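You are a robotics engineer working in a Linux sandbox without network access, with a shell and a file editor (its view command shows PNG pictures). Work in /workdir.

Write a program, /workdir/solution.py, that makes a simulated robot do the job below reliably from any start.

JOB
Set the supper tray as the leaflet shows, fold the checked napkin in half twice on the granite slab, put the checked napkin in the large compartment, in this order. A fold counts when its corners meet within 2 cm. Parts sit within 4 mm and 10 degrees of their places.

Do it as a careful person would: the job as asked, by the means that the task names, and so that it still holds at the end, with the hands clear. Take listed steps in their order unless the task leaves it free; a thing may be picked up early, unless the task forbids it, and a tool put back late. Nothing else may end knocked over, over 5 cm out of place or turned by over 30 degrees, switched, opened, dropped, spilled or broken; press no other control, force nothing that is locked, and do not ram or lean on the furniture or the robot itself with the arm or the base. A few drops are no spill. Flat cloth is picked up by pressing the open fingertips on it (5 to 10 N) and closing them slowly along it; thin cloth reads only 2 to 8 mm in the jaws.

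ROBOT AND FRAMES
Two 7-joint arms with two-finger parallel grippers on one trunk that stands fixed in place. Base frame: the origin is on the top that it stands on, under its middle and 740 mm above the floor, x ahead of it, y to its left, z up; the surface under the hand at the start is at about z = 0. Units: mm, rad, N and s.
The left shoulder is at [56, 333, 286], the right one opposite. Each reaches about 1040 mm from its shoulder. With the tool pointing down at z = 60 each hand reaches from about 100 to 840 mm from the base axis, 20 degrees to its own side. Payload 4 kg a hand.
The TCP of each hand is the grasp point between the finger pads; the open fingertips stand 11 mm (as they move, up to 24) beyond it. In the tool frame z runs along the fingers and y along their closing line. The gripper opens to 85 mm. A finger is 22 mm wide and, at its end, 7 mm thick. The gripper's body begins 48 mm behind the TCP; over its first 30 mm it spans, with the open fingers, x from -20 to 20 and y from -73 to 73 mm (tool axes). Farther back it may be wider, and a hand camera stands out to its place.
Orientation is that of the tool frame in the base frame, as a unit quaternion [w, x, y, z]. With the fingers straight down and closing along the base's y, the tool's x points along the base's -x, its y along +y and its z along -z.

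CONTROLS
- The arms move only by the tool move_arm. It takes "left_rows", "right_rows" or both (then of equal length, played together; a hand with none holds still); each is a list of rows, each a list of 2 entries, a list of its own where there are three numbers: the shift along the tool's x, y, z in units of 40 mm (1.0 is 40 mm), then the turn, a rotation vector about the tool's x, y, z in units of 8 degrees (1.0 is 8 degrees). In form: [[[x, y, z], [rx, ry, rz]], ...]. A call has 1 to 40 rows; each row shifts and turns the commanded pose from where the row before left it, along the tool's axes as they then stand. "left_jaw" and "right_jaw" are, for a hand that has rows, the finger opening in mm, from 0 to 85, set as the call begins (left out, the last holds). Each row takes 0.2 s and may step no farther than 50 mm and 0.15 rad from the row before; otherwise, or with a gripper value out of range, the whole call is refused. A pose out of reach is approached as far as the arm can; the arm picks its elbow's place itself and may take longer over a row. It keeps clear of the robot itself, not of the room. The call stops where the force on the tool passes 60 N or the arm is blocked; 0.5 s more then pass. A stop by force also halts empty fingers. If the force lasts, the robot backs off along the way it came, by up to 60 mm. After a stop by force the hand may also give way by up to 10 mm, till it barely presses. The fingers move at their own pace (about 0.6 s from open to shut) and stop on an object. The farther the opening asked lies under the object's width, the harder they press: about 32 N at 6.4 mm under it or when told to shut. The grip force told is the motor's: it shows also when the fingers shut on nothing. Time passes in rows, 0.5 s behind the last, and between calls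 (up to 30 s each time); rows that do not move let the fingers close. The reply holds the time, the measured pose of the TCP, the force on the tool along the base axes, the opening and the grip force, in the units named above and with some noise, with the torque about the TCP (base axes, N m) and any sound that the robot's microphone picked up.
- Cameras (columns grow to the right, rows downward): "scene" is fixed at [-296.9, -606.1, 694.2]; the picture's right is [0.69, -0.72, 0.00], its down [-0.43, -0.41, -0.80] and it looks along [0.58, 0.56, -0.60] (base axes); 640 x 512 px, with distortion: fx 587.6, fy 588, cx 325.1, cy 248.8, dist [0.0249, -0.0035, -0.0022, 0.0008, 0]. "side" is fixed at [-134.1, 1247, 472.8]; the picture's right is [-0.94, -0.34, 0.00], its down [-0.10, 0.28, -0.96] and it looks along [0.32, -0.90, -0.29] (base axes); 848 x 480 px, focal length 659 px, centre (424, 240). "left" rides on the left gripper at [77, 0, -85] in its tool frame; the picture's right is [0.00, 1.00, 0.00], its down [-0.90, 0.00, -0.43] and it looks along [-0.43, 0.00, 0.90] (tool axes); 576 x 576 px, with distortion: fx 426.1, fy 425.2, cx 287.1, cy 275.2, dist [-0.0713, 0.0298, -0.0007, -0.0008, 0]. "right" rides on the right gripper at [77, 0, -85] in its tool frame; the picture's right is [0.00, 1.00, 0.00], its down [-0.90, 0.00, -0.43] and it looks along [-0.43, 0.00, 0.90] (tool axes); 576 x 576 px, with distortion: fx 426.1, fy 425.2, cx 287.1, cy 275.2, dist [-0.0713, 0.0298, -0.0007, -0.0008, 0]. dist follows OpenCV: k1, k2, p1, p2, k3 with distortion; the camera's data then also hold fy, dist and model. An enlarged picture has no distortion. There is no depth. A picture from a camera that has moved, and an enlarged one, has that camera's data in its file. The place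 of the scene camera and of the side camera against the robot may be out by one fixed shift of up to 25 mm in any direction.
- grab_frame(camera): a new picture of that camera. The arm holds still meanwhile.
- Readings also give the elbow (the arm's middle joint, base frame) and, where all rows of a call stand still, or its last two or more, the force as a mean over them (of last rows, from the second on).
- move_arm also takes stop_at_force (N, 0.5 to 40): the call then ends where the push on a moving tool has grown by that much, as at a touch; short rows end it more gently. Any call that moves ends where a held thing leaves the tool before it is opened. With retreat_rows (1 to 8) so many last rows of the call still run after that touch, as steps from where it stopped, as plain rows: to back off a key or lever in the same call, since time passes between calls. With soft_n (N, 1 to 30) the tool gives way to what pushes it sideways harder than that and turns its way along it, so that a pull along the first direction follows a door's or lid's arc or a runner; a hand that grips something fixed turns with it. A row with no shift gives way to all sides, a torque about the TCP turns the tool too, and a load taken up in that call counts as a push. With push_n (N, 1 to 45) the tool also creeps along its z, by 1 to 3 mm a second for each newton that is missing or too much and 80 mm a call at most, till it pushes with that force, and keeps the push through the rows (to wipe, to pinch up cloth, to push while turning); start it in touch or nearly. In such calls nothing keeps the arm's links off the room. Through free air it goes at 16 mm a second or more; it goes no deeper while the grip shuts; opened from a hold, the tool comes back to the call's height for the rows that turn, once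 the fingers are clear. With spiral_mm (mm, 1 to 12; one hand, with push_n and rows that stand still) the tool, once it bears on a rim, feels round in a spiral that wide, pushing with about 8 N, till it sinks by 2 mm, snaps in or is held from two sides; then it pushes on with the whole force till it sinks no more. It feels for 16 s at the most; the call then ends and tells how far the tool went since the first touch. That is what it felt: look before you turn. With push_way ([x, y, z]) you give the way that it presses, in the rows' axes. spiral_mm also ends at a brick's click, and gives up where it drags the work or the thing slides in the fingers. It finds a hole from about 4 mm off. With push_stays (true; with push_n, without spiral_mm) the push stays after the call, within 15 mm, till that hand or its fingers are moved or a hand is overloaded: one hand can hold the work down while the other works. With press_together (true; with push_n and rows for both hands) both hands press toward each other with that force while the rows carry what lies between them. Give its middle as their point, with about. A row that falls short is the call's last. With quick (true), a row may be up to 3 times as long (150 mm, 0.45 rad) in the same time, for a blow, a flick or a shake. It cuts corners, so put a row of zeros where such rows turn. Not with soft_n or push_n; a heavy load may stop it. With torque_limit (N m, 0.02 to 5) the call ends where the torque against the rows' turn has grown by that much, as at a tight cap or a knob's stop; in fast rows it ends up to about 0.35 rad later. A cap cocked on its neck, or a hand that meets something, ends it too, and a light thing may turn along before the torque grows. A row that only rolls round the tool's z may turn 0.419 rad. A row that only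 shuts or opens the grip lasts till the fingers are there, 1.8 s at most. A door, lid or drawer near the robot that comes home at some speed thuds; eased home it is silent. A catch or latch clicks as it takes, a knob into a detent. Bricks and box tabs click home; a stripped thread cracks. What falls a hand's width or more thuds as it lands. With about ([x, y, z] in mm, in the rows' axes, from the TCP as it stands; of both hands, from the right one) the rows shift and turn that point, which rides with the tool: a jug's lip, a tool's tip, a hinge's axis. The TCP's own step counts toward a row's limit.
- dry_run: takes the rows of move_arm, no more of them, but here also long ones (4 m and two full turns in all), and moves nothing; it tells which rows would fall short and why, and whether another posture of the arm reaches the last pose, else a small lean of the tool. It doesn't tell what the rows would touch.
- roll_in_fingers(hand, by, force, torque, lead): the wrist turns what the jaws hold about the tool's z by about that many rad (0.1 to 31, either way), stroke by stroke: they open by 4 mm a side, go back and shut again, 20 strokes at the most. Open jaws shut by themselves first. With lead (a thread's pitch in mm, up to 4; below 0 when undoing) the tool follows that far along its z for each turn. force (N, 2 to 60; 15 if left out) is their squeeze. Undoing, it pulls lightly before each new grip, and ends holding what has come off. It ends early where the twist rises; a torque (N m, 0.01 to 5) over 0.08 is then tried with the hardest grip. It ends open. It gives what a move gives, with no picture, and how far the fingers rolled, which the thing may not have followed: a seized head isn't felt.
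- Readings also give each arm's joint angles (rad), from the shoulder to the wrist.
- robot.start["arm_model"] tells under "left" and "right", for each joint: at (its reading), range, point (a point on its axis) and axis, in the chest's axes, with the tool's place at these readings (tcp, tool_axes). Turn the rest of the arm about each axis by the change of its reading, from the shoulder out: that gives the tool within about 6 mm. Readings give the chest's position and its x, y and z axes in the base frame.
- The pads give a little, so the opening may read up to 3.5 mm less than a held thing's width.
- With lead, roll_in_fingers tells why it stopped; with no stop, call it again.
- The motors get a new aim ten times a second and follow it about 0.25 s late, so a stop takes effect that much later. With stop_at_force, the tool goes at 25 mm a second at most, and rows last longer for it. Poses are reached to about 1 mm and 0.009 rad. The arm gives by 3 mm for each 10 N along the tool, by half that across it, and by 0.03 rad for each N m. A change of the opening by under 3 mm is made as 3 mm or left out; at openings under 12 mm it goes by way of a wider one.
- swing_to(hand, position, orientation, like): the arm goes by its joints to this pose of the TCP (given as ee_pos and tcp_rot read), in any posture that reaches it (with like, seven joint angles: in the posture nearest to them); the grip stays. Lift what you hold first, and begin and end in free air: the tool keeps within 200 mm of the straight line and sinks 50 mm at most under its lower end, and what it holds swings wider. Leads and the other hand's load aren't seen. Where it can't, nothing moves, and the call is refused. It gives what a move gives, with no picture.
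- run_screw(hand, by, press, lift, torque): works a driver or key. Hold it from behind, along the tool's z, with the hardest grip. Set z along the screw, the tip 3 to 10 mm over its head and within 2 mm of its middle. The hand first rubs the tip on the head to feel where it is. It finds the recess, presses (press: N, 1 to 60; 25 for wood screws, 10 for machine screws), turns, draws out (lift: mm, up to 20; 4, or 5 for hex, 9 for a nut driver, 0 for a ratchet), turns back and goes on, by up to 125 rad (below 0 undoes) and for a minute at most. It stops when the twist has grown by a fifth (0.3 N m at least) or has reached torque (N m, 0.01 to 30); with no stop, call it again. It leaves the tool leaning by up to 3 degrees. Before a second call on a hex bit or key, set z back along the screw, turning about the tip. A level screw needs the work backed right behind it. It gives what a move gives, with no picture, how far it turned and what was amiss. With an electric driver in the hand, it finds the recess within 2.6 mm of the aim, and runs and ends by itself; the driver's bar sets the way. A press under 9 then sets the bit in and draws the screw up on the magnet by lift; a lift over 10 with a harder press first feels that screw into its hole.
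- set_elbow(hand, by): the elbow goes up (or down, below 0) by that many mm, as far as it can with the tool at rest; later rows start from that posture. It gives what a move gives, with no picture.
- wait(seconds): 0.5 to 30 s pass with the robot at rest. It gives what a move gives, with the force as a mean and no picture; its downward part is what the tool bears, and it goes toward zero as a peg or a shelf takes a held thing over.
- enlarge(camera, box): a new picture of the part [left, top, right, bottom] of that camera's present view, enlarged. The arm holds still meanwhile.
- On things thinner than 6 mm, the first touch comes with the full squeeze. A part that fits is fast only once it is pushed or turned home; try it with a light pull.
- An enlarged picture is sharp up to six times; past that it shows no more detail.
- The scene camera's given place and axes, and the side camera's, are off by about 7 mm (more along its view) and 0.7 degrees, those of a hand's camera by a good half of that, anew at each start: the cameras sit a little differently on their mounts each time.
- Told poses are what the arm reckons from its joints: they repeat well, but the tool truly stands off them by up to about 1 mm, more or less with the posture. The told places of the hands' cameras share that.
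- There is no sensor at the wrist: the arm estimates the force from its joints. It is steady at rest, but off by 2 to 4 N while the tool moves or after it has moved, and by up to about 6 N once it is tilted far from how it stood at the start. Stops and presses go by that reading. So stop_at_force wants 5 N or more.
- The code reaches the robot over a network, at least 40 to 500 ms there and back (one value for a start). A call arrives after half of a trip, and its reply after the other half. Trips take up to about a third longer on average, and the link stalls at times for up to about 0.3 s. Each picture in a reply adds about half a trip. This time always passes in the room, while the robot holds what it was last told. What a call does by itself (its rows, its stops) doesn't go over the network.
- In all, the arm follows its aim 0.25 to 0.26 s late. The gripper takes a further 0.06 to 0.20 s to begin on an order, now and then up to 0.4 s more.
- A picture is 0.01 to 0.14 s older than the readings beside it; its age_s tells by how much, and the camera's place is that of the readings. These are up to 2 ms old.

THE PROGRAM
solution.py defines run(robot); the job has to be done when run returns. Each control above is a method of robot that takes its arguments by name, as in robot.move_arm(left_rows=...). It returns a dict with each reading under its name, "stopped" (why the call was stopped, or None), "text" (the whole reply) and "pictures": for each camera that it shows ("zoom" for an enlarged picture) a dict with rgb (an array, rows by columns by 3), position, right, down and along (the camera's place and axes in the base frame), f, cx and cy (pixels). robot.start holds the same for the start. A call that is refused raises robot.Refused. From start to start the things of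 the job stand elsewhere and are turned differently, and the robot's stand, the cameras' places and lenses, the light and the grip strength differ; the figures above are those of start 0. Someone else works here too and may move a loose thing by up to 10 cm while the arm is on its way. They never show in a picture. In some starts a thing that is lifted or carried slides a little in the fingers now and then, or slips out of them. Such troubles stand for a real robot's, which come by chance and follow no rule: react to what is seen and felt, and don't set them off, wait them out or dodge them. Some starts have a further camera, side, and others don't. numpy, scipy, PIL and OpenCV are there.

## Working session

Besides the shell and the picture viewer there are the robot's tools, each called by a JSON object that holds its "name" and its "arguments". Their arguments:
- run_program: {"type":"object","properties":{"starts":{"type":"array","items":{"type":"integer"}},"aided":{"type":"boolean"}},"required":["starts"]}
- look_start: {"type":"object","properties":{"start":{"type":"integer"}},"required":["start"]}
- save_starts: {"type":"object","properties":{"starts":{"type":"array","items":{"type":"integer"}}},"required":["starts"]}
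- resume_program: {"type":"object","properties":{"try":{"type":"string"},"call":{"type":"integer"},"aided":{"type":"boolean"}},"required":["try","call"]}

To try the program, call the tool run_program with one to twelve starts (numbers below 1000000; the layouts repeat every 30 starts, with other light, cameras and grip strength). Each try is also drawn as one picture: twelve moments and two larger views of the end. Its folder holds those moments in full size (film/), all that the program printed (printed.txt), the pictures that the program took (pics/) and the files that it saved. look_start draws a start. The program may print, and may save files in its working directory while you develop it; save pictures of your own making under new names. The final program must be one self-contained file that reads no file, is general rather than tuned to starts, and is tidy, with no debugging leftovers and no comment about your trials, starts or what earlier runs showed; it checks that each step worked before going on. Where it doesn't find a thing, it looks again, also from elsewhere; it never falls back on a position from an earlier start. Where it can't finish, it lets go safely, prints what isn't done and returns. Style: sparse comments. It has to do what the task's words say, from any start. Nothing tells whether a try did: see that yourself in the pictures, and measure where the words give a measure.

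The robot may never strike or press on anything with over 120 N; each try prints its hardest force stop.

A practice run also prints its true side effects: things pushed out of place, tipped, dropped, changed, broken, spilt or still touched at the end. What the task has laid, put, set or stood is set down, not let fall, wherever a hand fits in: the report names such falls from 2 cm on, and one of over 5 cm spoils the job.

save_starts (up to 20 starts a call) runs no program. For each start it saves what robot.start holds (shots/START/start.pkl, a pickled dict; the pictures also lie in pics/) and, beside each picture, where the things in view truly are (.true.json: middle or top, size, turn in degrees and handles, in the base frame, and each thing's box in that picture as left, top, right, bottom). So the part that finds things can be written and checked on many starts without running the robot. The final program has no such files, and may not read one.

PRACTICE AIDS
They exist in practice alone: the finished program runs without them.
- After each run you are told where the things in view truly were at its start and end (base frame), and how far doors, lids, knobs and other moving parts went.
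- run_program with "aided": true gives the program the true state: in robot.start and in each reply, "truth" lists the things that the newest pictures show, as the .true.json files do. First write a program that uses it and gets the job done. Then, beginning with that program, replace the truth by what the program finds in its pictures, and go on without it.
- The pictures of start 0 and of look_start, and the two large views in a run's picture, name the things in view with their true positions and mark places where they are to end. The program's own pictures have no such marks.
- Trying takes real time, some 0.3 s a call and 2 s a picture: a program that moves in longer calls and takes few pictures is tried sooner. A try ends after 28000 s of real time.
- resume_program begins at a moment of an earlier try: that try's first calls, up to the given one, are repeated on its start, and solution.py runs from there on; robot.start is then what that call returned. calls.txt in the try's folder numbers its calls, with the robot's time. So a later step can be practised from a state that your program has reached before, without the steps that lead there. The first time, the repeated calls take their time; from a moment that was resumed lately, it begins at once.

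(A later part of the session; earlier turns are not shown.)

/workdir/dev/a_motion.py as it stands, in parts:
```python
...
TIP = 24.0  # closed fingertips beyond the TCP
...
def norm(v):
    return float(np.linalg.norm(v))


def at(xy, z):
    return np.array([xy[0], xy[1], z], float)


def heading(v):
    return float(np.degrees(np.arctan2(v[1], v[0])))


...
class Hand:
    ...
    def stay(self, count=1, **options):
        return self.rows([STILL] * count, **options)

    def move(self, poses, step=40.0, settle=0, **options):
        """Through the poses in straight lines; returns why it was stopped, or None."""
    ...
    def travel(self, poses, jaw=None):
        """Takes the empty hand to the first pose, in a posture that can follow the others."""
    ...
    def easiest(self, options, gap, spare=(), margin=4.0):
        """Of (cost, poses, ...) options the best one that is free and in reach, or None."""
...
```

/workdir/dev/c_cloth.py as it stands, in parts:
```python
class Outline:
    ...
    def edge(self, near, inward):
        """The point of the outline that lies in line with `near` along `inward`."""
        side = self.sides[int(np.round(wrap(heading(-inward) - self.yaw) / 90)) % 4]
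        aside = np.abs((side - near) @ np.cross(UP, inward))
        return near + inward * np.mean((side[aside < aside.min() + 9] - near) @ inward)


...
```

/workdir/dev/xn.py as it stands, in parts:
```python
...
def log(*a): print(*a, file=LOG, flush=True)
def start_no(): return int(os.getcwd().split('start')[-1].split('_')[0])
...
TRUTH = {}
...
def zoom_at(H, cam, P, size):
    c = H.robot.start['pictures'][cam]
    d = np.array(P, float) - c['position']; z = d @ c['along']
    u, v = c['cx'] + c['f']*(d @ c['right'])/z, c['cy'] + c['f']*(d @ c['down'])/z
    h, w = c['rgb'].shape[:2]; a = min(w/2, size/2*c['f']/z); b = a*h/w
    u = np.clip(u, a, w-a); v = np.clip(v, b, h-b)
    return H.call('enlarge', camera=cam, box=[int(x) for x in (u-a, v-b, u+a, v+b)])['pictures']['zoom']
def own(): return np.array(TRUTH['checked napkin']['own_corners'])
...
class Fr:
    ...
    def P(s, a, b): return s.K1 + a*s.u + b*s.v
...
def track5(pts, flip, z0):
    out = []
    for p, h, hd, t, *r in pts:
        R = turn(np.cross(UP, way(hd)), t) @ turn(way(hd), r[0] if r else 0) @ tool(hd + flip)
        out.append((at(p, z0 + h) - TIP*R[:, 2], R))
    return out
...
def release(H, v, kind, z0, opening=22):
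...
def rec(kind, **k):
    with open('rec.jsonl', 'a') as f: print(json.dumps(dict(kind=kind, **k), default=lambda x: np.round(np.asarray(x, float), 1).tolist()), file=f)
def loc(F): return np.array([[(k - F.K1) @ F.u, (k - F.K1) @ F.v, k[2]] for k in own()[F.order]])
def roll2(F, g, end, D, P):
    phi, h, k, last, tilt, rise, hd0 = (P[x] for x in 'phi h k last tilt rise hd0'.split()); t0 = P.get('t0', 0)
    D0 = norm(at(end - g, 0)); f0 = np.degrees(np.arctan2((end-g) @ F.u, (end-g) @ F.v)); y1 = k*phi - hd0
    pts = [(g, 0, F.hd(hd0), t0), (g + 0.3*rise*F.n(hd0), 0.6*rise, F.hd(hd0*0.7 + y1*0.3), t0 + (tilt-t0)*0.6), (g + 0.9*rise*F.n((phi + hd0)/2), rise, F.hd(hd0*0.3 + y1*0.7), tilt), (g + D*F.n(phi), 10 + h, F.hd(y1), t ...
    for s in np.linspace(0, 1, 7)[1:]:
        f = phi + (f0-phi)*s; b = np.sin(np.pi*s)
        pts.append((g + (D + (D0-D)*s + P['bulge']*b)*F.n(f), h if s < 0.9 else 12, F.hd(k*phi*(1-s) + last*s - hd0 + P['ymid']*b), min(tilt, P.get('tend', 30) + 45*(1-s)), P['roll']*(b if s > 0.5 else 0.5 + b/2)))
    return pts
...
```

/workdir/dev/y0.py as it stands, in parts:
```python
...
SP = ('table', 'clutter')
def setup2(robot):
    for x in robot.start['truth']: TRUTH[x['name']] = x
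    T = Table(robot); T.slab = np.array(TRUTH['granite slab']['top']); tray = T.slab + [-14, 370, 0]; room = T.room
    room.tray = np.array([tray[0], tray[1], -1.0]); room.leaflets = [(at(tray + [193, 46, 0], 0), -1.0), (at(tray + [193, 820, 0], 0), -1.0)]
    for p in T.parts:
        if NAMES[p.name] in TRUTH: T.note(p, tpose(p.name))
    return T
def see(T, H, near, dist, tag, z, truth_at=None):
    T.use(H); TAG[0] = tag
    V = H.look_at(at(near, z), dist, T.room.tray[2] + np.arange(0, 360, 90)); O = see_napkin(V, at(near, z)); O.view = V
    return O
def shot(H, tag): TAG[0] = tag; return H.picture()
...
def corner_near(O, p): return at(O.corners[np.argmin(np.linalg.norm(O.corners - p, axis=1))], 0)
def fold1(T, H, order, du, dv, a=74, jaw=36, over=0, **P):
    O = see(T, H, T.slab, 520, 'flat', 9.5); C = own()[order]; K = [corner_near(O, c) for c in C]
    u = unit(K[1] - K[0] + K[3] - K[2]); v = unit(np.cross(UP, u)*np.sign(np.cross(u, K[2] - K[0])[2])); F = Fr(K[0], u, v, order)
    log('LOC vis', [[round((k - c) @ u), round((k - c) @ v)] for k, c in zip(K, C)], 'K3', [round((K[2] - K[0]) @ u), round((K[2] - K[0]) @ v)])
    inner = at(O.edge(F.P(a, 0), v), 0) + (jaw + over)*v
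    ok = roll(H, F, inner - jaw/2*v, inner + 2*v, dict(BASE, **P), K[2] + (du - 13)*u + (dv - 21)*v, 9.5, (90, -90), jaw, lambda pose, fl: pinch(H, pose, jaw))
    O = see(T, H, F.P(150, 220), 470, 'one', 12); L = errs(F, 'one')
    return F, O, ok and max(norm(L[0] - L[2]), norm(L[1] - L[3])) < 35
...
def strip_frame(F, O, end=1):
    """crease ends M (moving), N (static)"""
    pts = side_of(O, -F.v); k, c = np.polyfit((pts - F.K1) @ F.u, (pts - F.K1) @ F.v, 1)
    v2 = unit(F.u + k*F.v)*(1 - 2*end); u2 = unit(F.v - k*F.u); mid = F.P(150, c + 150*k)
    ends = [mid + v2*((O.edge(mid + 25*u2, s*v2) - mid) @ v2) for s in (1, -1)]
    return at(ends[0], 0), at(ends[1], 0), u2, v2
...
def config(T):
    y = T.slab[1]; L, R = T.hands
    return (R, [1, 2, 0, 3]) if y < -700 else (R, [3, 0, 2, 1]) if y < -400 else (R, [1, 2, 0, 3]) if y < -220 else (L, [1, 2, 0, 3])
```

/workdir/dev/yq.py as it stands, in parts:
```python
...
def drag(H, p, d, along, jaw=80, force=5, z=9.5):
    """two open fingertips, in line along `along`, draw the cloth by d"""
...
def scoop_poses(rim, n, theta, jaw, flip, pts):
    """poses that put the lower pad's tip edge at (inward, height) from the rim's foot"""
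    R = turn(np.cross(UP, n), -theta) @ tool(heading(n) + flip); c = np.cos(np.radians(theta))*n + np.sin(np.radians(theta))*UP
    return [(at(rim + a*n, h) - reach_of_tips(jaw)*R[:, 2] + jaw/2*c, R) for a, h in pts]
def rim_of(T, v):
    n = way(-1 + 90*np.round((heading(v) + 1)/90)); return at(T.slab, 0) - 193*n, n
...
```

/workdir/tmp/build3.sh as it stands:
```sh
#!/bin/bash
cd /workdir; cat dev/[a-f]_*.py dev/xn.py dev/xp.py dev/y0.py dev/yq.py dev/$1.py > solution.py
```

View /workdir/tmp/m1.png

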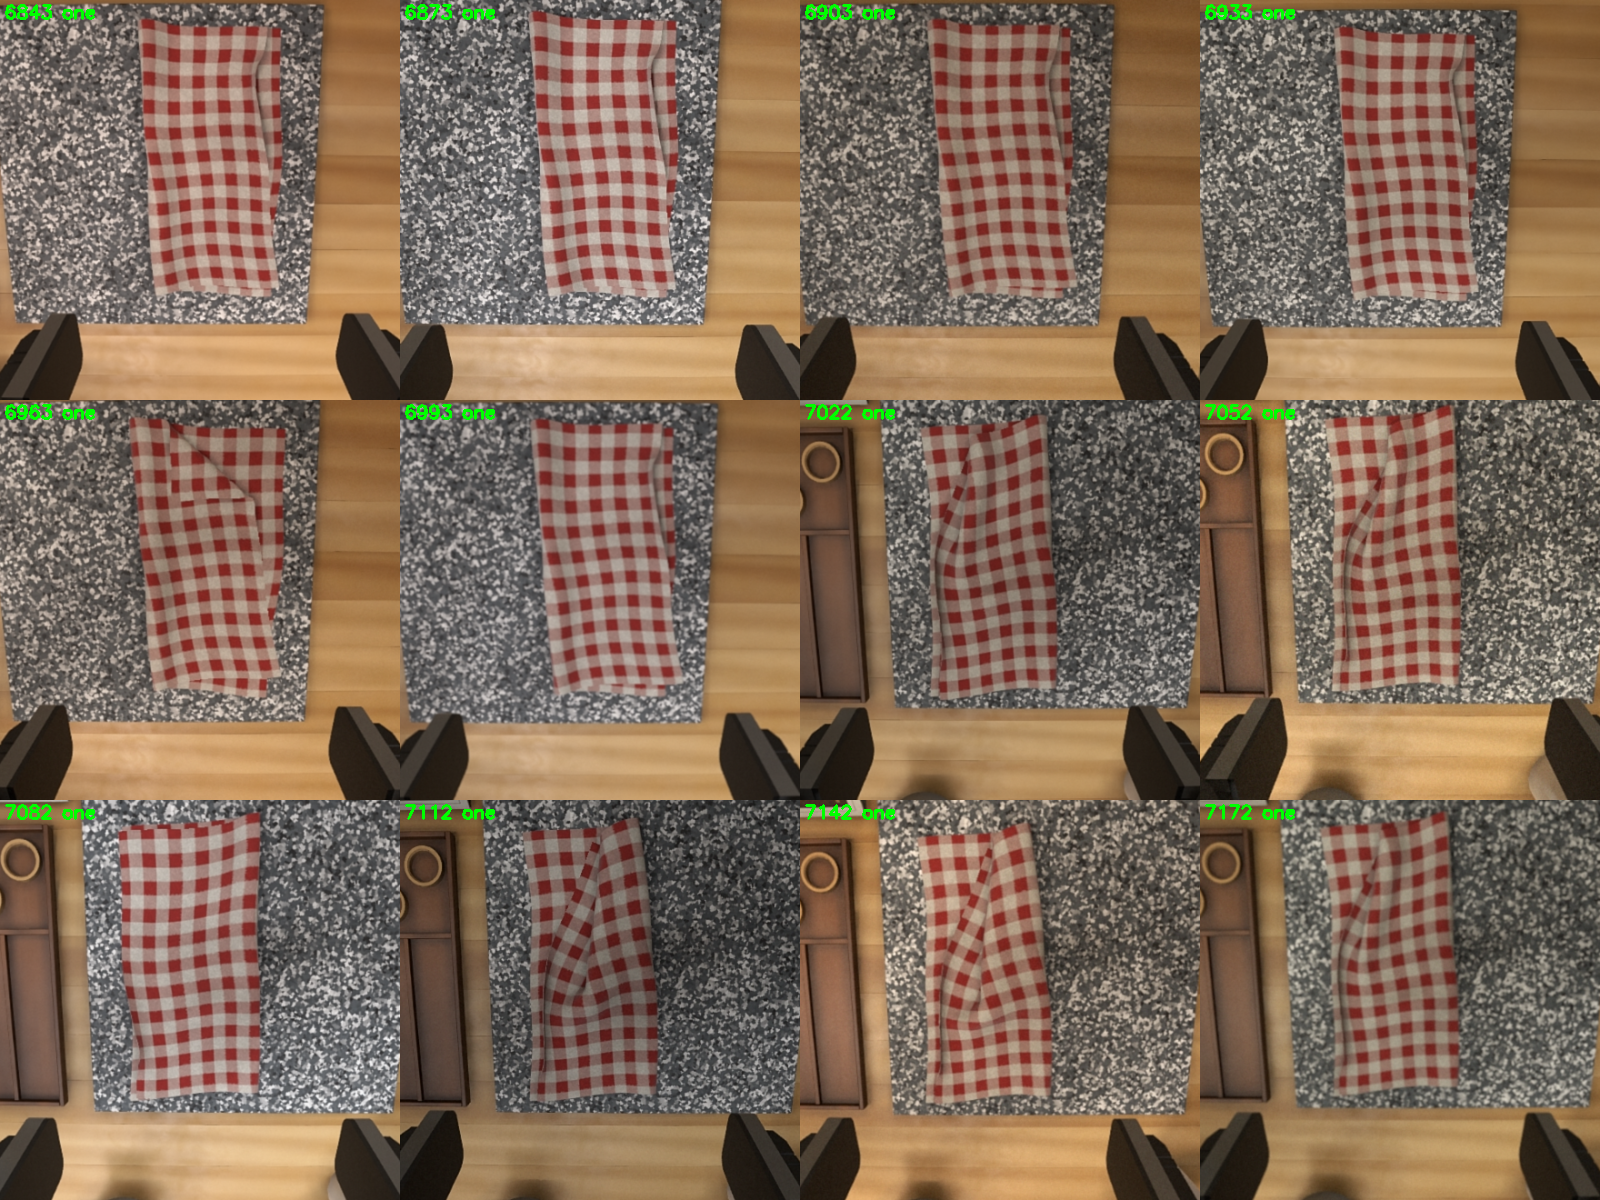

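```bash
cd /workdir; sed -i "s/h if s < 0.9 else 12, F.hd(k\*phi\*(1-s) + last\*s - hd0/h if s < 0.9 else P.get('hend', 12), F.hd(k*phi*(1-s) + last*s - hd0/" dev/xn.py; grep -c "P.get('hend'" dev/xn.py
sed -i "s/def fold1(T, H, order, du, dv, a=74, jaw=36, over=0, \*\*P):/def fold1(T, H, order, du, dv, a=74, jaw=36, over=0, tilts=TT, **P):/; s/lambda pose, fl: pinch(H, pose, jaw))/lambda pose, fl: pinch(H, pose, jaw), tilts)/" dev/y0.py
cat >> dev/yq.py <<'E'
def frame2(F, O, end=1):
    M, N, u2, v2 = strip_frame(F, O, end); G = Fr(at(O.edge(M + 30*v2, -u2), 0) - 30*v2, -u2, v2, [F.order[j] for j in ((1, 0, 3, 2) if end else (0, 1, 2, 3))])
    G.L = (N - M) @ v2; G.W = (M - G.K1) @ G.u; return G
def errs2(G, tag, **k):
    """inner moving, inner static, outer moving, outer static"""
    L = loc(G); d = lambda i, j: (L[i] - L[j])[:2].round().astype(int).tolist()
    log('LOC', tag, 'K3', L[3, :2].round().astype(int).tolist(), 'K1', d(1, 3), 'K2', d(0, 3), 'K4', d(2, 3), '2-4', d(0, 2), 'top', int(TRUTH['checked napkin']['top_z']), 'sp', int(max(norm((a-b)[:2]) for a, b in combinations(L, 2))), k or ''); rec(tag, K=L, **k); return L
def fold2s(T, H, F, O, a, want, theta=42, du=0, dv=0, phi=0, h=55, end=1, deep=4, rel=0):
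    G = frame2(F, O, end); rim, n = rim_of(T, G.v); errs2(G, 'strip')
    for _ in range(3):
        e = at(O.edge(G.P(a, 0), G.v), 0); o = (rim - e) @ n
        if abs(o - want) < 2.6: break
        drag(H, at(O.edge(G.P(G.W/2, 0), G.v), 0) + 48*n, (o - want)*n, G.u, z=11)
        O = see(T, H, G.P(80, 120), 470, 'dragged', 11); G = frame2(F, O, end)
    z0 = 7*np.sin(np.radians(theta)) + 1; jaw = 24; m = o + deep + 4; options = []; far = at(O.edge(G.P(a, 300), -G.v), 0) + du*G.u + dv*G.v
    for t, fl in product(((30, 30), (22, 22), (14, 14), (14, 0), (0, 0)), (90, -90)):
        S = scoop_poses(e + o*n, n, theta, jaw, fl, [(-o - 9, 60), (-o - 9, z0), (-3, z0), (0, z0 + 9), (deep, z0 + 9)]); g = at(S[-1][0] + TIP*S[-1][1][:, 2], 0); q = far - 2*G.v; hd = heading(G.v); D = norm(q - g)
        W = [(g + 0.1*(q - g), 0.6*h, hd, -theta*0.6), (g + 0.25*(q - g) + phi*0.7*G.u, h, hd, -theta*0.2), (g + 0.5*(q - g) + phi*G.u, h, hd, t[0]*0.6), (g + 0.75*(q - g) + phi*0.8*G.u, h*0.8, hd, t[0]), (g + 0.92*(q - g) + phi*0.3*G.u, h*0.5, hd, (t[0] + t[1])/2), (q, 12, hd, t[1])]
        options.append((0.03*(70 - sum(t)), S + track5(W, fl, 12), t))
    b = H.easiest(options, jaw, spare=SP)
    if b is None: log('LOC unreachable'); return G, False
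    W = b[1]; H.travel(W, jaw=jaw); errs2(G, 'before', o=round(o, 1), true=((rim - own()[G.order][[0, 2]]) @ n).round().tolist()); H.move(W[1:2], step=15, settle=1); H.move(W[2:5], step=3); shot(H, 'under'); H.stay(1, jaw=0); shot(H, 'shut'); errs2(G, 'shut2', gap=H.gap, t=b[2])
    if H.gap < 0.5: H.stay(1, jaw=jaw); H.move(W[3::-1], step=10); return G, False
    stop = H.move(W[5:], step=25)
    if stop: log('LOC slipped', stop, H.gap)
    errs2(G, 'held2', gap=H.gap); zoom_at(H, 'scene', at(G.P(80, 240), 10), 400); release(H, G.v, rel, 12)
    see(T, H, G.P(80, 235), 380, 'two', 16); errs2(G, 'two'); return G, True
E
cat > dev/y5.py <<'E'
V2 = [(35, 11), (60, 11), (80, 11), (35, 15), (60, 15), (80, 15)]
V1 = [dict(du=8, dv=-1), dict(du=8, dv=-1, tilts=((38, 0),), hend=18), dict(du=12, dv=2), dict(du=8, dv=-1, tilts=((38, 10),), hend=25)]
def run(robot):
    T = setup2(robot); H, order = config(T); i = (start_no()//30) % 12; v1, v2 = V1[i % 4], V2[i % 6]; log('LOC variant', v1, v2)
    F, O, ok = fold1(T, H, order, **v1)
    if ok: fold2s(T, H, F, O, *v2)
E
bash tmp/build3.sh y5; sed -n 60,80p tmp/mock.py; for s in 7563 7593 7623; do (timeout 250 python tmp/mock.py $s 2>&1 | tail -3; echo $s; grep LOC tmp/mk_start$s/log.txt | cut -c1-150 | tail -7); done
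```

```text
1
        if hi[ax]-lo[ax]<100:
            if lo[ax]>mid[ax]: lo[ax]=hi[ax]-157
            else: hi[ax]=lo[ax]+157
    ce=(lo+hi)/2; sz=(hi-lo)/2
    O=S.Outline(ce,0,[np.array([ce+sz[k%2]*S.way(90*k)+t*S.way(90*k+90) for t in np.arange(-sz[1-k%2]+12,sz[1-k%2]-12,3)]) for k in range(4)]); O.whole=True; return O
S.see_napkin=fake; S.fit_tray=lambda v,p,m,c,**k:(p,m,1.0)
t=time.time(); S.run(R); print('cpu %.1f rows %d'%(time.time()-t,R.rows),end=' ')
cpu 1.7 rows 338 7563
LOC held [[0, 14], [323, 0], [7, 337], [330, 324]] top 11 [-7, -323] [-7, -324] sp 461 
LOC one [[7, 317], [330, 304], [7, 317], [330, 304]] top 11 [0, 0] [0, 0] sp 323 
LOC strip K3 [0, 323] K1 [0, 0] K2 [13, -323] K4 [13, -323] 2-4 [0, 0] top 11 sp 323 
LOC before K3 [0, 323] K1 [0, 0] K2 [13, -323] K4 [13, -323] 2-4 [0, 0] top 11 sp 323 {'o': np.float64(-26.0), 'true': [-26.0, -26.0]}
LOC shut2 K3 [0, 323] K1 [0, 0] K2 [13, -323] K4 [13, -323] 2-4 [0, 0] top 11 sp 323 {'gap': 4.0, 't': (22, 22)}
LOC held2 K3 [0, 323] K1 [0, 0] K2 [13, -323] K4 [13, -323] 2-4 [0, 0] top 11 sp 323 {'gap': 4.0}
LOC two K3 [0, 303] K1 [0, 0] K2 [0, 0] K4 [0, 0] 2-4 [0, 0] top 11 sp 0 
cpu 2.1 rows 354 7593
LOC held [[0, 14], [323, 0], [7, 337], [330, 324]] top 11 [-7, -323] [-7, -324] sp 461 
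LOC one [[7, 317], [330, 304], [7, 317], [330, 304]] top 11 [0, 0] [0, 0] sp 323 
LOC strip K3 [0, 323] K1 [0, 0] K2 [13, -323] K4 [13, -323] 2-4 [0, 0] top 11 sp 323 
LOC before K3 [0, 323] K1 [0, 0] K2 [13, -323] K4 [13, -323] 2-4 [0, 0] top 11 sp 323 {'o': np.float64(-25.5), 'true': [-26.0, -26.0]}
LOC shut2 K3 [0, 323] K1 [0, 0] K2 [13, -323] K4 [13, -323] 2-4 [0, 0] top 11 sp 323 {'gap': 4.0, 't': (22, 22)}
LOC held2 K3 [0, 323] K1 [0, 0] K2 [13, -323] K4 [13, -323] 2-4 [0, 0] top 11 sp 323 {'gap': 4.0}
LOC two K3 [0, 303] K1 [0, 0] K2 [0, 0] K4 [0, 0] 2-4 [0, 0] top 11 sp 0 
cpu 1.6 rows 338 7623
LOC held [[0, 14], [323, 0], [7, 337], [330, 324]] top 11 [-7, -323] [-7, -324] sp 461 
LOC one [[7, 317], [330, 304], [7, 317], [330, 304]] top 11 [0, 0] [0, 0] sp 323 
LOC strip K3 [0, 323] K1 [0, 0] K2 [13, -323] K4 [13, -323] 2-4 [0, 0] top 11 sp 323 
LOC before K3 [0, 323] K1 [0, 0] K2 [13, -323] K4 [13, -323] 2-4 [0, 0] top 11 sp 323 {'o': np.float64(-25.2), 'true': [-26.0, -26.0]}
LOC shut2 K3 [0, 323] K1 [0, 0] K2 [13, -323] K4 [13, -323] 2-4 [0, 0] top 11 sp 323 {'gap': 4.0, 't': (22, 22)}
LOC held2 K3 [0, 323] K1 [0, 0] K2 [13, -323] K4 [13, -323] 2-4 [0, 0] top 11 sp 323 {'gap': 4.0}
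LOC two K3 [0, 303] K1 [0, 0] K2 [0, 0] K4 [0, 0] 2-4 [0, 0] top 11 sp 0 
```

{"name": "run_program", "arguments": {"starts": [7563,7593,7623,7653,7683,7713,7743,7773,7803,7833,7863,7893], "aided": true}}

```text
start 7563: the program ran to its end; ended at 63 s after 23 calls; force stops 0; side effects: none; picture: runs/035_start7563/film.png
truly, at the start (base frame, mm): soup cup middle [98.0, -72.0, 34.0], turned -141.0 degrees; soup cup cover middle [260.0, -11.0, 17.0], turned -125.0 degrees; salt pot middle [429.0, 120.0, 27.0], turned 133.0 degrees; pepper pot middle [475.0, 150.0, 27.0], turned -144.0 degrees; relish dish middle [401.0, -43.0, 16.0], turned -117.0 degrees; beech soup spoon middle [228.0, 78.0, 7.0], turned -80.0 degrees; checked napkin middle [371.0, -594.0, 8.0], its own corners [[209.0, -422.0, 9.0], [202.0, -746.0, 9.0], [525.0, -759.0, 9.0], [532.0, -436.0, 9.0]], 100% lying open; granite slab top [371.0, -593.0, 8.0], turned -91.0 degrees; large compartment top [301.0, -192.0, 6.0], turned -91.0 degrees; supper tray middle [357.0, -223.0, 9.0], turned -91.0 degrees; leaflet middle [646.0, -178.0, 133.0], turned -91.0 degrees; empanada middle [422.0, 271.0, 23.0], turned -88.0 degrees; empanada middle [340.0, 272.0, 23.0], turned -97.0 degrees; walnut board middle [340.0, 272.0, 6.0], turned -91.0 degrees; empanada middle [258.0, 273.0, 23.0], turned -86.0 degrees
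truly, at the end (base frame, mm): soup cup middle [98.0, -72.0, 34.0], turned -141.0 degrees; soup cup cover middle [260.0, -11.0, 17.0], turned -125.0 degrees; salt pot middle [429.0, 120.0, 27.0], turned 133.0 degrees; pepper pot middle [475.0, 150.0, 27.0], turned -144.0 degrees; relish dish middle [401.0, -43.0, 16.0], turned -117.0 degrees; beech soup spoon middle [228.0, 78.0, 7.0], turned -80.0 degrees; checked napkin middle [378.0, -665.0, 11.0], its own corners [[217.0, -747.0, 9.0], [214.0, -738.0, 9.0], [537.0, -744.0, 9.0], [483.0, -675.0, 10.0]], 53% lying open; granite slab top [371.0, -593.0, 8.0], turned -91.0 degrees; large compartment top [301.0, -192.0, 6.0], turned -91.0 degrees; white pizza box left back ear middle [241.0, 707.0, 2.0], turned to 0.0 degrees (shut 90.0, open 0.0)
truly, parts that move: white pizza box left back ear turns from 90 (shut) to 0 (open) degrees: 0 at the start, 0 to 0 on the way, 0 at the end

start 7593: the program ran to its end; ended at 77 s after 27 calls; force stops 0; side effects: none; picture: runs/035_start7593/film.png
truly, at the start (base frame, mm): soup cup middle [98.0, -72.0, 34.0], turned -141.0 degrees; soup cup cover middle [260.0, -11.0, 17.0], turned -125.0 degrees; salt pot middle [429.0, 120.0, 27.0], turned 133.0 degrees; pepper pot middle [475.0, 150.0, 27.0], turned -144.0 degrees; relish dish middle [401.0, -43.0, 16.0], turned -117.0 degrees; beech soup spoon middle [228.0, 78.0, 7.0], turned -80.0 degrees; checked napkin middle [371.0, -594.0, 8.0], its own corners [[209.0, -422.0, 9.0], [202.0, -746.0, 9.0], [525.0, -759.0, 9.0], [532.0, -436.0, 9.0]], 100% lying open; granite slab top [371.0, -593.0, 8.0], turned -91.0 degrees; large compartment top [301.0, -192.0, 6.0], turned -91.0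 degrees; leaflet middle [646.0, -178.0, 133.0], turned -91.0 degrees; supper tray middle [357.0, -223.0, 9.0], turned -91.0 degrees; empanada middle [422.0, 271.0, 23.0], turned -88.0 degrees
truly, at the end (base frame, mm): soup cup middle [98.0, -72.0, 34.0], turned -141.0 degrees; soup cup cover middle [260.0, -11.0, 17.0], turned -125.0 degrees; salt pot middle [429.0, 120.0, 27.0], turned 133.0 degrees; pepper pot middle [475.0, 150.0, 27.0], turned -144.0 degrees; relish dish middle [401.0, -43.0, 16.0], turned -117.0 degrees; beech soup spoon middle [228.0, 78.0, 7.0], turned -80.0 degrees; checked napkin middle [380.0, -657.0, 12.0], its own corners [[222.0, -636.0, 10.0], [213.0, -737.0, 9.0], [536.0, -740.0, 9.0], [523.0, -738.0, 24.0]], 52% lying open; granite slab top [371.0, -593.0, 8.0], turned -91.0 degrees; large compartment top [301.0, -192.0, 6.0], turned -91.0 degrees
truly, parts that move: white pizza box back wall turns from 90 (shut) to 0 (open) degrees: -0 at the start, -0 to -0 on the way, -0 at the end; white pizza box right back ear turns from 90 (shut) to 0 (open) degrees: 0 at the start, 0 to 0 on the way, 0 at the end; white pizza box right lid wing turns from 90 (shut) to 0 (open) degrees: 0 at the start, 0 to 0 on the way, 0 at the end; white pizza box right side turns from 90 (shut) to 0 (open) degrees: 0 at the start, 0 to 0 on the way, 0 at the end

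start 7623: the program ran to its end; ended at 103 s after 44 calls; force stops 0; side effects: none; picture: runs/035_start7623/film.png
truly, at the start (base frame, mm): soup cup middle [98.0, -72.0, 34.0], turned -141.0 degrees; soup cup cover middle [260.0, -11.0, 17.0], turned -125.0 degrees; salt pot middle [429.0, 120.0, 27.0], turned 133.0 degrees; pepper pot middle [475.0, 150.0, 27.0], turned -144.0 degrees; relish dish middle [401.0, -43.0, 16.0], turned -117.0 degrees; beech soup spoon middle [228.0, 78.0, 7.0], turned -80.0 degrees; checked napkin middle [371.0, -594.0, 8.0], its own corners [[209.0, -422.0, 9.0], [202.0, -746.0, 9.0], [525.0, -759.0, 9.0], [532.0, -436.0, 9.0]], 100% lying open; granite slab top [371.0, -593.0, 8.0], turned -91.0 degrees; large compartment top [301.0, -192.0, 6.0], turned -91.0 degrees; leaflet middle [646.0, -178.0, 133.0], turned -91.0 degrees; supper tray middle [357.0, -223.0, 9.0], turned -91.0 degrees; empanada middle [422.0, 271.0, 23.0], turned -88.0 degrees
truly, at the end (base frame, mm): soup cup middle [98.0, -72.0, 34.0], turned -141.0 degrees; soup cup cover middle [260.0, -11.0, 17.0], turned -125.0 degrees; salt pot middle [429.0, 120.0, 27.0], turned 133.0 degrees; pepper pot middle [475.0, 150.0, 27.0], turned -144.0 degrees; relish dish middle [401.0, -43.0, 16.0], turned -117.0 degrees; beech soup spoon middle [228.0, 78.0, 7.0], turned -80.0 degrees; checked napkin middle [416.0, -667.0, 12.0], its own corners [[498.0, -757.0, 9.0], [494.0, -749.0, 11.0], [483.0, -743.0, 9.0], [479.0, -742.0, 10.0]], 28% lying open; granite slab top [371.0, -593.0, 8.0], turned -91.0 degrees; large compartment top [301.0, -192.0, 6.0], turned -91.0 degrees

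start 7653: the program ran to its end; ended at 113 s after 46 calls; force stops 0; side effects: none; picture: runs/035_start7653/film.png
truly, at the start (base frame, mm): soup cup middle [98.0, -72.0, 34.0], turned -141.0 degrees; soup cup cover middle [260.0, -11.0, 17.0], turned -125.0 degrees; salt pot middle [429.0, 120.0, 27.0], turned 133.0 degrees; pepper pot middle [475.0, 150.0, 27.0], turned -144.0 degrees; relish dish middle [401.0, -43.0, 16.0], turned -117.0 degrees; beech soup spoon middle [228.0, 78.0, 7.0], turned -80.0 degrees; checked napkin middle [371.0, -594.0, 8.0], its own corners [[209.0, -422.0, 9.0], [202.0, -746.0, 9.0], [525.0, -759.0, 9.0], [532.0, -436.0, 9.0]], 100% lying open; granite slab top [371.0, -593.0, 8.0], turned -91.0 degrees; large compartment top [301.0, -192.0, 6.0], turned -91.0 degrees; leaflet middle [646.0, -178.0, 133.0], turned -91.0 degrees; supper tray middle [357.0, -223.0, 9.0], turned -91.0 degrees
truly, at the end (base frame, mm): soup cup middle [98.0, -72.0, 34.0], turned -141.0 degrees; soup cup cover middle [260.0, -11.0, 17.0], turned -125.0 degrees; salt pot middle [429.0, 120.0, 27.0], turned 133.0 degrees; pepper pot middle [475.0, 150.0, 27.0], turned -144.0 degrees; relish dish middle [401.0, -43.0, 16.0], turned -117.0 degrees; beech soup spoon middle [228.0, 78.0, 7.0], turned -80.0 degrees; checked napkin middle [408.0, -667.0, 14.0], its own corners [[504.0, -736.0, 9.0], [496.0, -718.0, 19.0], [478.0, -743.0, 9.0], [480.0, -741.0, 10.0]], 28% lying open; granite slab top [371.0, -593.0, 8.0], turned -91.0 degrees; large compartment top [301.0, -192.0, 6.0], turned -91.0 degrees
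truly, parts that move: white pizza box back wall turns from 90 (shut) to 0 (open) degrees: -0 at the start, -0 to -0 on the way, -0 at the end; white pizza box left back ear turns from 90 (shut) to 0 (open) degrees: 0 at the start, 0 to 0 on the way, 0 at the end; white pizza box lid turns from 90 (shut) to 0 (open) degrees: 0 at the start, 0 to 0 on the way, 0 at the end; white pizza box left lid wing turns from 90 (shut) to 0 (open) degrees: 0 at the start, 0 to 0 on the way, 0 at the end; white pizza box left side turns from 90 (shut) to 0 (open) degrees: 0 at the start, 0 to 0 on the way, 0 at the end; white pizza box right lid wing turns from 90 (shut) to 0 (open) degrees: 0 at the start, 0 to 0 on the way, 0 at the end

start 7683: the program ran to its end; ended at 101 s after 44 calls; force stops 0; side effects: none; picture: runs/035_start7683/film.png
truly, at the start (base frame, mm): soup cup middle [98.0, -72.0, 34.0], turned -141.0 degrees; soup cup cover middle [260.0, -11.0, 17.0], turned -125.0 degrees; salt pot middle [429.0, 120.0, 27.0], turned 133.0 degrees; pepper pot middle [475.0, 150.0, 27.0], turned -144.0 degrees; relish dish middle [401.0, -43.0, 16.0], turned -117.0 degrees; beech soup spoon middle [228.0, 78.0, 7.0], turned -80.0 degrees; checked napkin middle [371.0, -594.0, 8.0], its own corners [[209.0, -422.0, 9.0], [202.0, -746.0, 9.0], [525.0, -759.0, 9.0], [532.0, -436.0, 9.0]], 100% lying open; granite slab top [371.0, -593.0, 8.0], turned -91.0 degrees; large compartment top [301.0, -192.0, 6.0], turned -91.0 degrees; supper tray middle [357.0, -223.0, 9.0], turned -91.0 degrees; leaflet middle [646.0, -178.0, 133.0], turned -91.0 degrees; empanada middle [422.0, 271.0, 23.0], turned -88.0 degrees; empanada middle [340.0, 272.0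, 23.0], turned -97.0 degrees; walnut board middle [340.0, 272.0, 6.0], turned -91.0 degrees; empanada middle [258.0, 273.0, 23.0], turned -86.0 degrees
truly, at the end (base frame, mm): soup cup middle [98.0, -72.0, 34.0], turned -141.0 degrees; soup cup cover middle [260.0, -11.0, 17.0], turned -125.0 degrees; salt pot middle [429.0, 120.0, 27.0], turned 133.0 degrees; pepper pot middle [475.0, 150.0, 27.0], turned -144.0 degrees; relish dish middle [401.0, -43.0, 16.0], turned -117.0 degrees; beech soup spoon middle [228.0, 78.0, 7.0], turned -80.0 degrees; checked napkin middle [412.0, -664.0, 12.0], its own corners [[500.0, -745.0, 9.0], [498.0, -732.0, 11.0], [483.0, -740.0, 9.0], [479.0, -738.0, 10.0]], 28% lying open; granite slab top [371.0, -593.0, 8.0], turned -91.0 degrees; large compartment top [301.0, -192.0, 6.0], turned -91.0 degrees

start 7713: the program ran to its end; ended at 109 s after 46 calls; force stops 0; side effects: none; picture: runs/035_start7713/film.png
truly, at the start (base frame, mm): soup cup middle [98.0, -72.0, 34.0], turned -141.0 degrees; soup cup cover middle [260.0, -11.0, 17.0], turned -125.0 degrees; salt pot middle [429.0, 120.0, 27.0], turned 133.0 degrees; pepper pot middle [475.0, 150.0, 27.0], turned -144.0 degrees; relish dish middle [401.0, -43.0, 16.0], turned -117.0 degrees; beech soup spoon middle [228.0, 78.0, 7.0], turned -80.0 degrees; checked napkin middle [371.0, -594.0, 8.0], its own corners [[209.0, -422.0, 9.0], [202.0, -746.0, 9.0], [525.0, -759.0, 9.0], [532.0, -436.0, 9.0]], 100% lying open; granite slab top [371.0, -593.0, 8.0], turned -91.0 degrees; large compartment top [301.0, -192.0, 6.0], turned -91.0 degrees; leaflet middle [646.0, -178.0, 133.0], turned -91.0 degrees; supper tray middle [357.0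, -223.0, 9.0], turned -91.0 degrees; empanada middle [422.0, 271.0, 23.0], turned -88.0 degrees
truly, at the end (base frame, mm): soup cup middle [98.0, -72.0, 34.0], turned -141.0 degrees; soup cup cover middle [260.0, -11.0, 17.0], turned -125.0 degrees; salt pot middle [429.0, 120.0, 27.0], turned 133.0 degrees; pepper pot middle [475.0, 150.0, 27.0], turned -144.0 degrees; relish dish middle [401.0, -43.0, 16.0], turned -117.0 degrees; beech soup spoon middle [228.0, 78.0, 7.0], turned -80.0 degrees; checked napkin middle [416.0, -664.0, 13.0], its own corners [[505.0, -743.0, 9.0], [505.0, -725.0, 16.0], [481.0, -742.0, 9.0], [482.0, -739.0, 10.0]], 28% lying open; granite slab top [371.0, -593.0, 8.0], turned -91.0 degrees; large compartment top [301.0, -192.0, 6.0], turned -91.0 degrees
truly, parts that move: white pizza box back wall turns from 90 (shut) to 0 (open) degrees: -0 at the start, -0 to -0 on the way, -0 at the end; white pizza box left back ear turns from 90 (shut) to 0 (open) degrees: 0 at the start, 0 to 0 on the way, 0 at the end; white pizza box lid turns from 90 (shut) to 0 (open) degrees: 0 at the start, 0 to 0 on the way, 0 at the end; white pizza box left lid wing turns from 90 (shut) to 0 (open) degrees: 0 at the start, 0 to 0 on the way, 0 at the end; white pizza box left side turns from 90 (shut) to 0 (open) degrees: 0 at the start, 0 to 0 on the way, 0 at the end; white pizza box lid flap turns from 90 (shut) to 0 (open) degrees: 0 at the start, 0 to 0 on the way, 0 at the end

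start 7743: the program ran to its end; ended at 93 s after 42 calls; force stops 0; side effects: none; picture: runs/035_start7743/film.png
truly, at the start (base frame, mm): soup cup middle [98.0, -72.0, 34.0], turned -141.0 degrees; soup cup cover middle [260.0, -11.0, 17.0], turned -125.0 degrees; salt pot middle [429.0, 120.0, 27.0], turned 133.0 degrees; pepper pot middle [475.0, 150.0, 27.0], turned -144.0 degrees; relish dish middle [401.0, -43.0, 16.0], turned -117.0 degrees; beech soup spoon middle [228.0, 78.0, 7.0], turned -80.0 degrees; checked napkin middle [371.0, -594.0, 8.0], its own corners [[209.0, -422.0, 9.0], [202.0, -746.0, 9.0], [525.0, -759.0, 9.0], [532.0, -436.0, 9.0]], 100% lying open; granite slab top [371.0, -593.0, 8.0], turned -91.0 degrees; large compartment top [301.0, -192.0, 6.0], turned -91.0 degrees; leaflet middle [646.0, -178.0, 133.0], turned -91.0 degrees; supper tray middle [357.0, -223.0, 9.0], turned -91.0 degrees
truly, at the end (base frame, mm): soup cup middle [98.0, -72.0, 34.0], turned -141.0 degrees; soup cup cover middle [260.0, -11.0, 17.0], turned -125.0 degrees; salt pot middle [429.0, 120.0, 27.0], turned 133.0 degrees; pepper pot middle [475.0, 150.0, 27.0], turned -144.0 degrees; relish dish middle [401.0, -43.0, 16.0], turned -117.0 degrees; beech soup spoon middle [228.0, 78.0, 7.0], turned -80.0 degrees; checked napkin middle [419.0, -669.0, 13.0], its own corners [[503.0, -755.0, 9.0], [499.0, -745.0, 14.0], [491.0, -742.0, 9.0], [487.0, -743.0, 9.0]], 27% lying open; granite slab top [371.0, -593.0, 8.0], turned -91.0 degrees; large compartment top [301.0, -192.0, 6.0], turned -91.0 degrees
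truly, parts that move: white pizza box back wall turns from 90 (shut) to 0 (open) degrees: -0 at the start, -0 to -0 on the way, -0 at the end; white pizza box lid turns from 90 (shut) to 0 (open) degrees: 0 at the start, 0 to 0 on the way, 0 at the end; white pizza box left side turns from 90 (shut) to 0 (open) degrees: 0 at the start, 0 to 0 on the way, 0 at the end; white pizza box right back ear turns from 90 (shut) to 0 (open) degrees: 0 at the start, 0 to 0 on the way, 0 at the end; white pizza box right lid wing turns from 90 (shut) to 0 (open) degrees: 0 at the start, 0 to 0 on the way, 0 at the end; white pizza box lid flap turns from 90 (shut) to 0 (open) degrees: 0 at the start, 0 to 0 on the way, 0 at the end

start 7773: the program ran to its end; ended at 118 s after 46 calls; force stops 0; side effects: none; picture: runs/035_start7773/film.png
truly, at the start (base frame, mm): soup cup middle [98.0, -72.0, 34.0], turned -141.0 degrees; soup cup cover middle [260.0, -11.0, 17.0], turned -125.0 degrees; salt pot middle [429.0, 120.0, 27.0], turned 133.0 degrees; pepper pot middle [475.0, 150.0, 27.0], turned -144.0 degrees; relish dish middle [401.0, -43.0, 16.0], turned -117.0 degrees; beech soup spoon middle [228.0, 78.0, 7.0], turned -80.0 degrees; checked napkin middle [371.0, -594.0, 8.0], its own corners [[209.0, -422.0, 9.0], [202.0, -746.0, 9.0], [525.0, -759.0, 9.0], [532.0, -436.0, 9.0]], 100% lying open; granite slab top [371.0, -593.0, 8.0], turned -91.0 degrees; large compartment top [301.0, -192.0, 6.0], turned -91.0 degrees; supper tray middle [357.0, -223.0, 9.0], turned -91.0 degrees; leaflet middle [646.0, -178.0, 133.0], turned -91.0 degrees
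truly, at the end (base frame, mm): soup cup middle [98.0, -72.0, 34.0], turned -141.0 degrees; soup cup cover middle [260.0, -11.0, 17.0], turned -125.0 degrees; salt pot middle [429.0, 120.0, 27.0], turned 133.0 degrees; pepper pot middle [475.0, 150.0, 27.0], turned -144.0 degrees; relish dish middle [401.0, -43.0, 16.0], turned -117.0 degrees; beech soup spoon middle [228.0, 78.0, 7.0], turned -80.0 degrees; checked napkin middle [417.0, -662.0, 13.0], its own corners [[503.0, -744.0, 9.0], [502.0, -733.0, 10.0], [487.0, -738.0, 9.0], [483.0, -736.0, 10.0]], 27% lying open; granite slab top [371.0, -593.0, 8.0], turned -91.0 degrees; large compartment top [301.0, -192.0, 6.0], turned -91.0 degrees

start 7803: the program ran to its end; ended at 92 s after 42 calls; force stops 0; side effects: none; picture: runs/035_start7803/film.png
truly, at the start (base frame, mm): soup cup middle [98.0, -72.0, 34.0], turned -141.0 degrees; soup cup cover middle [260.0, -11.0, 17.0], turned -125.0 degrees; salt pot middle [429.0, 120.0, 27.0], turned 133.0 degrees; pepper pot middle [475.0, 150.0, 27.0], turned -144.0 degrees; relish dish middle [401.0, -43.0, 16.0], turned -117.0 degrees; beech soup spoon middle [228.0, 78.0, 7.0], turned -80.0 degrees; checked napkin middle [371.0, -594.0, 8.0], its own corners [[209.0, -422.0, 9.0], [202.0, -746.0, 9.0], [525.0, -759.0, 9.0], [532.0, -436.0, 9.0]], 100% lying open; granite slab top [371.0, -593.0, 8.0], turned -91.0 degrees; large compartment top [301.0, -192.0, 6.0], turned -91.0 degrees; supper tray middle [357.0, -223.0, 9.0], turned -91.0 degrees; leaflet middle [646.0, -178.0, 133.0], turned -91.0 degrees; empanada middle [422.0, 271.0, 23.0], turned -88.0 degrees; empanada middle [340.0, 272.0, 23.0], turned -97.0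 degrees; walnut board middle [340.0, 272.0, 6.0], turned -91.0 degrees; empanada middle [258.0, 273.0, 23.0], turned -86.0 degrees
truly, at the end (base frame, mm): soup cup middle [98.0, -72.0, 34.0], turned -141.0 degrees; soup cup cover middle [260.0, -11.0, 17.0], turned -125.0 degrees; salt pot middle [429.0, 120.0, 27.0], turned 133.0 degrees; pepper pot middle [475.0, 150.0, 27.0], turned -144.0 degrees; relish dish middle [401.0, -43.0, 16.0], turned -117.0 degrees; beech soup spoon middle [228.0, 78.0, 7.0], turned -80.0 degrees; checked napkin middle [414.0, -666.0, 13.0], its own corners [[497.0, -751.0, 9.0], [497.0, -740.0, 10.0], [481.0, -743.0, 9.0], [476.0, -740.0, 10.0]], 27% lying open; granite slab top [371.0, -593.0, 8.0], turned -91.0 degrees; large compartment top [301.0, -192.0, 6.0], turned -91.0 degrees

start 7833: the program ran to its end; ended at 111 s after 46 calls; force stops 0; side effects: none; picture: runs/035_start7833/film.png
truly, at the start (base frame, mm): soup cup middle [98.0, -72.0, 34.0], turned -141.0 degrees; soup cup cover middle [260.0, -11.0, 17.0], turned -125.0 degrees; salt pot middle [429.0, 120.0, 27.0], turned 133.0 degrees; pepper pot middle [475.0, 150.0, 27.0], turned -144.0 degrees; relish dish middle [401.0, -43.0, 16.0], turned -117.0 degrees; beech soup spoon middle [228.0, 78.0, 7.0], turned -80.0 degrees; checked napkin middle [371.0, -594.0, 8.0], its own corners [[209.0, -422.0, 9.0], [202.0, -746.0, 9.0], [525.0, -759.0, 9.0], [532.0, -436.0, 9.0]], 100% lying open; granite slab top [371.0, -593.0, 8.0], turned -91.0 degrees; large compartment top [301.0, -192.0, 6.0], turned -91.0 degrees; supper tray middle [357.0, -223.0, 9.0], turned -91.0 degrees; leaflet middle [646.0, -178.0, 133.0],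 turned -91.0 degrees; empanada middle [422.0, 271.0, 23.0], turned -88.0 degrees; empanada middle [340.0, 272.0, 23.0], turned -97.0 degrees; walnut board middle [340.0, 272.0, 6.0], turned -91.0 degrees; empanada middle [258.0, 273.0, 23.0], turned -86.0 degrees
truly, at the end (base frame, mm): soup cup middle [98.0, -72.0, 34.0], turned -141.0 degrees; soup cup cover middle [260.0, -11.0, 17.0], turned -125.0 degrees; salt pot middle [429.0, 120.0, 27.0], turned 133.0 degrees; pepper pot middle [475.0, 150.0, 27.0], turned -144.0 degrees; relish dish middle [401.0, -43.0, 16.0], turned -117.0 degrees; beech soup spoon middle [228.0, 78.0, 7.0], turned -80.0 degrees; checked napkin middle [423.0, -669.0, 14.0], its own corners [[517.0, -736.0, 9.0], [501.0, -739.0, 29.0], [497.0, -738.0, 9.0], [493.0, -739.0, 10.0]], 26% lying open; granite slab top [371.0, -593.0, 8.0], turned -91.0 degrees; large compartment top [301.0, -192.0, 6.0], turned -91.0 degrees; white pizza box left back ear middle [241.0, 707.0, 2.0], turned to 0.0 degrees (shut 90.0, open 0.0)
truly, parts that move: white pizza box left back ear turns from 90 (shut) to 0 (open) degrees: 0 at the start, 0 to 0 on the way, 0 at the end

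start 7863: the program ran to its end; ended at 97 s after 44 calls; force stops 0; side effects: none; picture: runs/035_start7863/film.png
truly, at the start (base frame, mm): soup cup middle [98.0, -72.0, 34.0], turned -141.0 degrees; soup cup cover middle [260.0, -11.0, 17.0], turned -125.0 degrees; salt pot middle [429.0, 120.0, 27.0], turned 133.0 degrees; pepper pot middle [475.0, 150.0, 27.0], turned -144.0 degrees; relish dish middle [401.0, -43.0, 16.0], turned -117.0 degrees; beech soup spoon middle [228.0, 78.0, 7.0], turned -80.0 degrees; checked napkin middle [371.0, -594.0, 8.0], its own corners [[209.0, -422.0, 9.0], [202.0, -746.0, 9.0], [525.0, -759.0, 9.0], [532.0, -436.0, 9.0]], 100% lying open; granite slab top [371.0, -593.0, 8.0], turned -91.0 degrees; large compartment top [301.0, -192.0, 6.0], turned -91.0 degrees; supper tray middle [357.0, -223.0, 9.0], turned -91.0 degrees; leaflet middle [646.0, -178.0, 133.0], turned -91.0 degrees
truly, at the end (base frame, mm): soup cup middle [98.0, -72.0, 34.0], turned -141.0 degrees; soup cup cover middle [260.0, -11.0, 17.0], turned -125.0 degrees; salt pot middle [429.0, 120.0, 27.0], turned 133.0 degrees; pepper pot middle [475.0, 150.0, 27.0], turned -144.0 degrees; relish dish middle [401.0, -43.0, 16.0], turned -117.0 degrees; beech soup spoon middle [228.0, 78.0, 7.0], turned -80.0 degrees; checked napkin middle [421.0, -670.0, 12.0], its own corners [[515.0, -751.0, 9.0], [495.0, -750.0, 13.0], [483.0, -745.0, 9.0], [475.0, -748.0, 9.0]], 29% lying open; granite slab top [371.0, -593.0, 8.0], turned -91.0 degrees; large compartment top [301.0, -192.0, 6.0], turned -91.0 degrees; white pizza box left back ear middle [241.0, 707.0, 2.0], turned to 0.0 degrees (shut 90.0, open 0.0)
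truly, parts that move: white pizza box left back ear turns from 90 (shut) to 0 (open) degrees: 0 at the start, 0 to 0 on the way, 0 at the end

start 7893: the program ran to its end; ended at 97 s after 40 calls; force stops 0; side effects: none; picture: runs/035_start7893/film.png
truly, at the start (base frame, mm): soup cup middle [98.0, -72.0, 34.0], turned -141.0 degrees; soup cup cover middle [260.0, -11.0, 17.0], turned -125.0 degrees; salt pot middle [429.0, 120.0, 27.0], turned 133.0 degrees; pepper pot middle [475.0, 150.0, 27.0], turned -144.0 degrees; relish dish middle [401.0, -43.0, 16.0], turned -117.0 degrees; beech soup spoon middle [228.0, 78.0, 7.0], turned -80.0 degrees; checked napkin middle [371.0, -594.0, 8.0], its own corners [[209.0, -422.0, 9.0], [202.0, -746.0, 9.0], [525.0, -759.0, 9.0], [532.0, -436.0, 9.0]], 100% lying open; granite slab top [371.0, -593.0, 8.0], turned -91.0 degrees; large compartment top [301.0, -192.0, 6.0], turned -91.0 degrees; leaflet middle [646.0, -178.0, 133.0], turned -91.0 degrees; supper tray middle [357.0, -223.0, 9.0], turned -91.0 degrees; empanada middle [422.0, 271.0, 23.0], turned -88.0 degrees
truly, at the end (base frame, mm): soup cup middle [98.0, -72.0, 34.0], turned -141.0 degrees; soup cup cover middle [260.0, -11.0, 17.0], turned -125.0 degrees; salt pot middle [429.0, 120.0, 27.0], turned 133.0 degrees; pepper pot middle [475.0, 150.0, 27.0], turned -144.0 degrees; relish dish middle [401.0, -43.0, 16.0], turned -117.0 degrees; beech soup spoon middle [228.0, 78.0, 7.0], turned -80.0 degrees; checked napkin middle [409.0, -665.0, 12.0], its own corners [[495.0, -750.0, 9.0], [493.0, -735.0, 11.0], [472.0, -745.0, 9.0], [471.0, -744.0, 10.0]], 28% lying open; granite slab top [371.0, -593.0, 8.0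], turned -91.0 degrees; large compartment top [301.0, -192.0, 6.0], turned -91.0 degrees
truly, parts that move: white pizza box back wall turns from 90 (shut) to 0 (open) degrees: -0 at the start, -0 to -0 on the way, -0 at the end; white pizza box lid turns from 90 (shut) to 0 (open) degrees: 0 at the start, 0 to 0 on the way, 0 at the end; white pizza box right lid wing turns from 90 (shut) to 0 (open) degrees: 0 at the start, 0 to 0 on the way, 0 at the end; white pizza box right side turns from 90 (shut) to 0 (open) degrees: 0 at the start, 0 to 0 on the way, 0 at the end; white pizza box left front ear turns from 90 (shut) to 0 (open) degrees: -0 at the start, -0 to -0 on the way, -0 at the end
```

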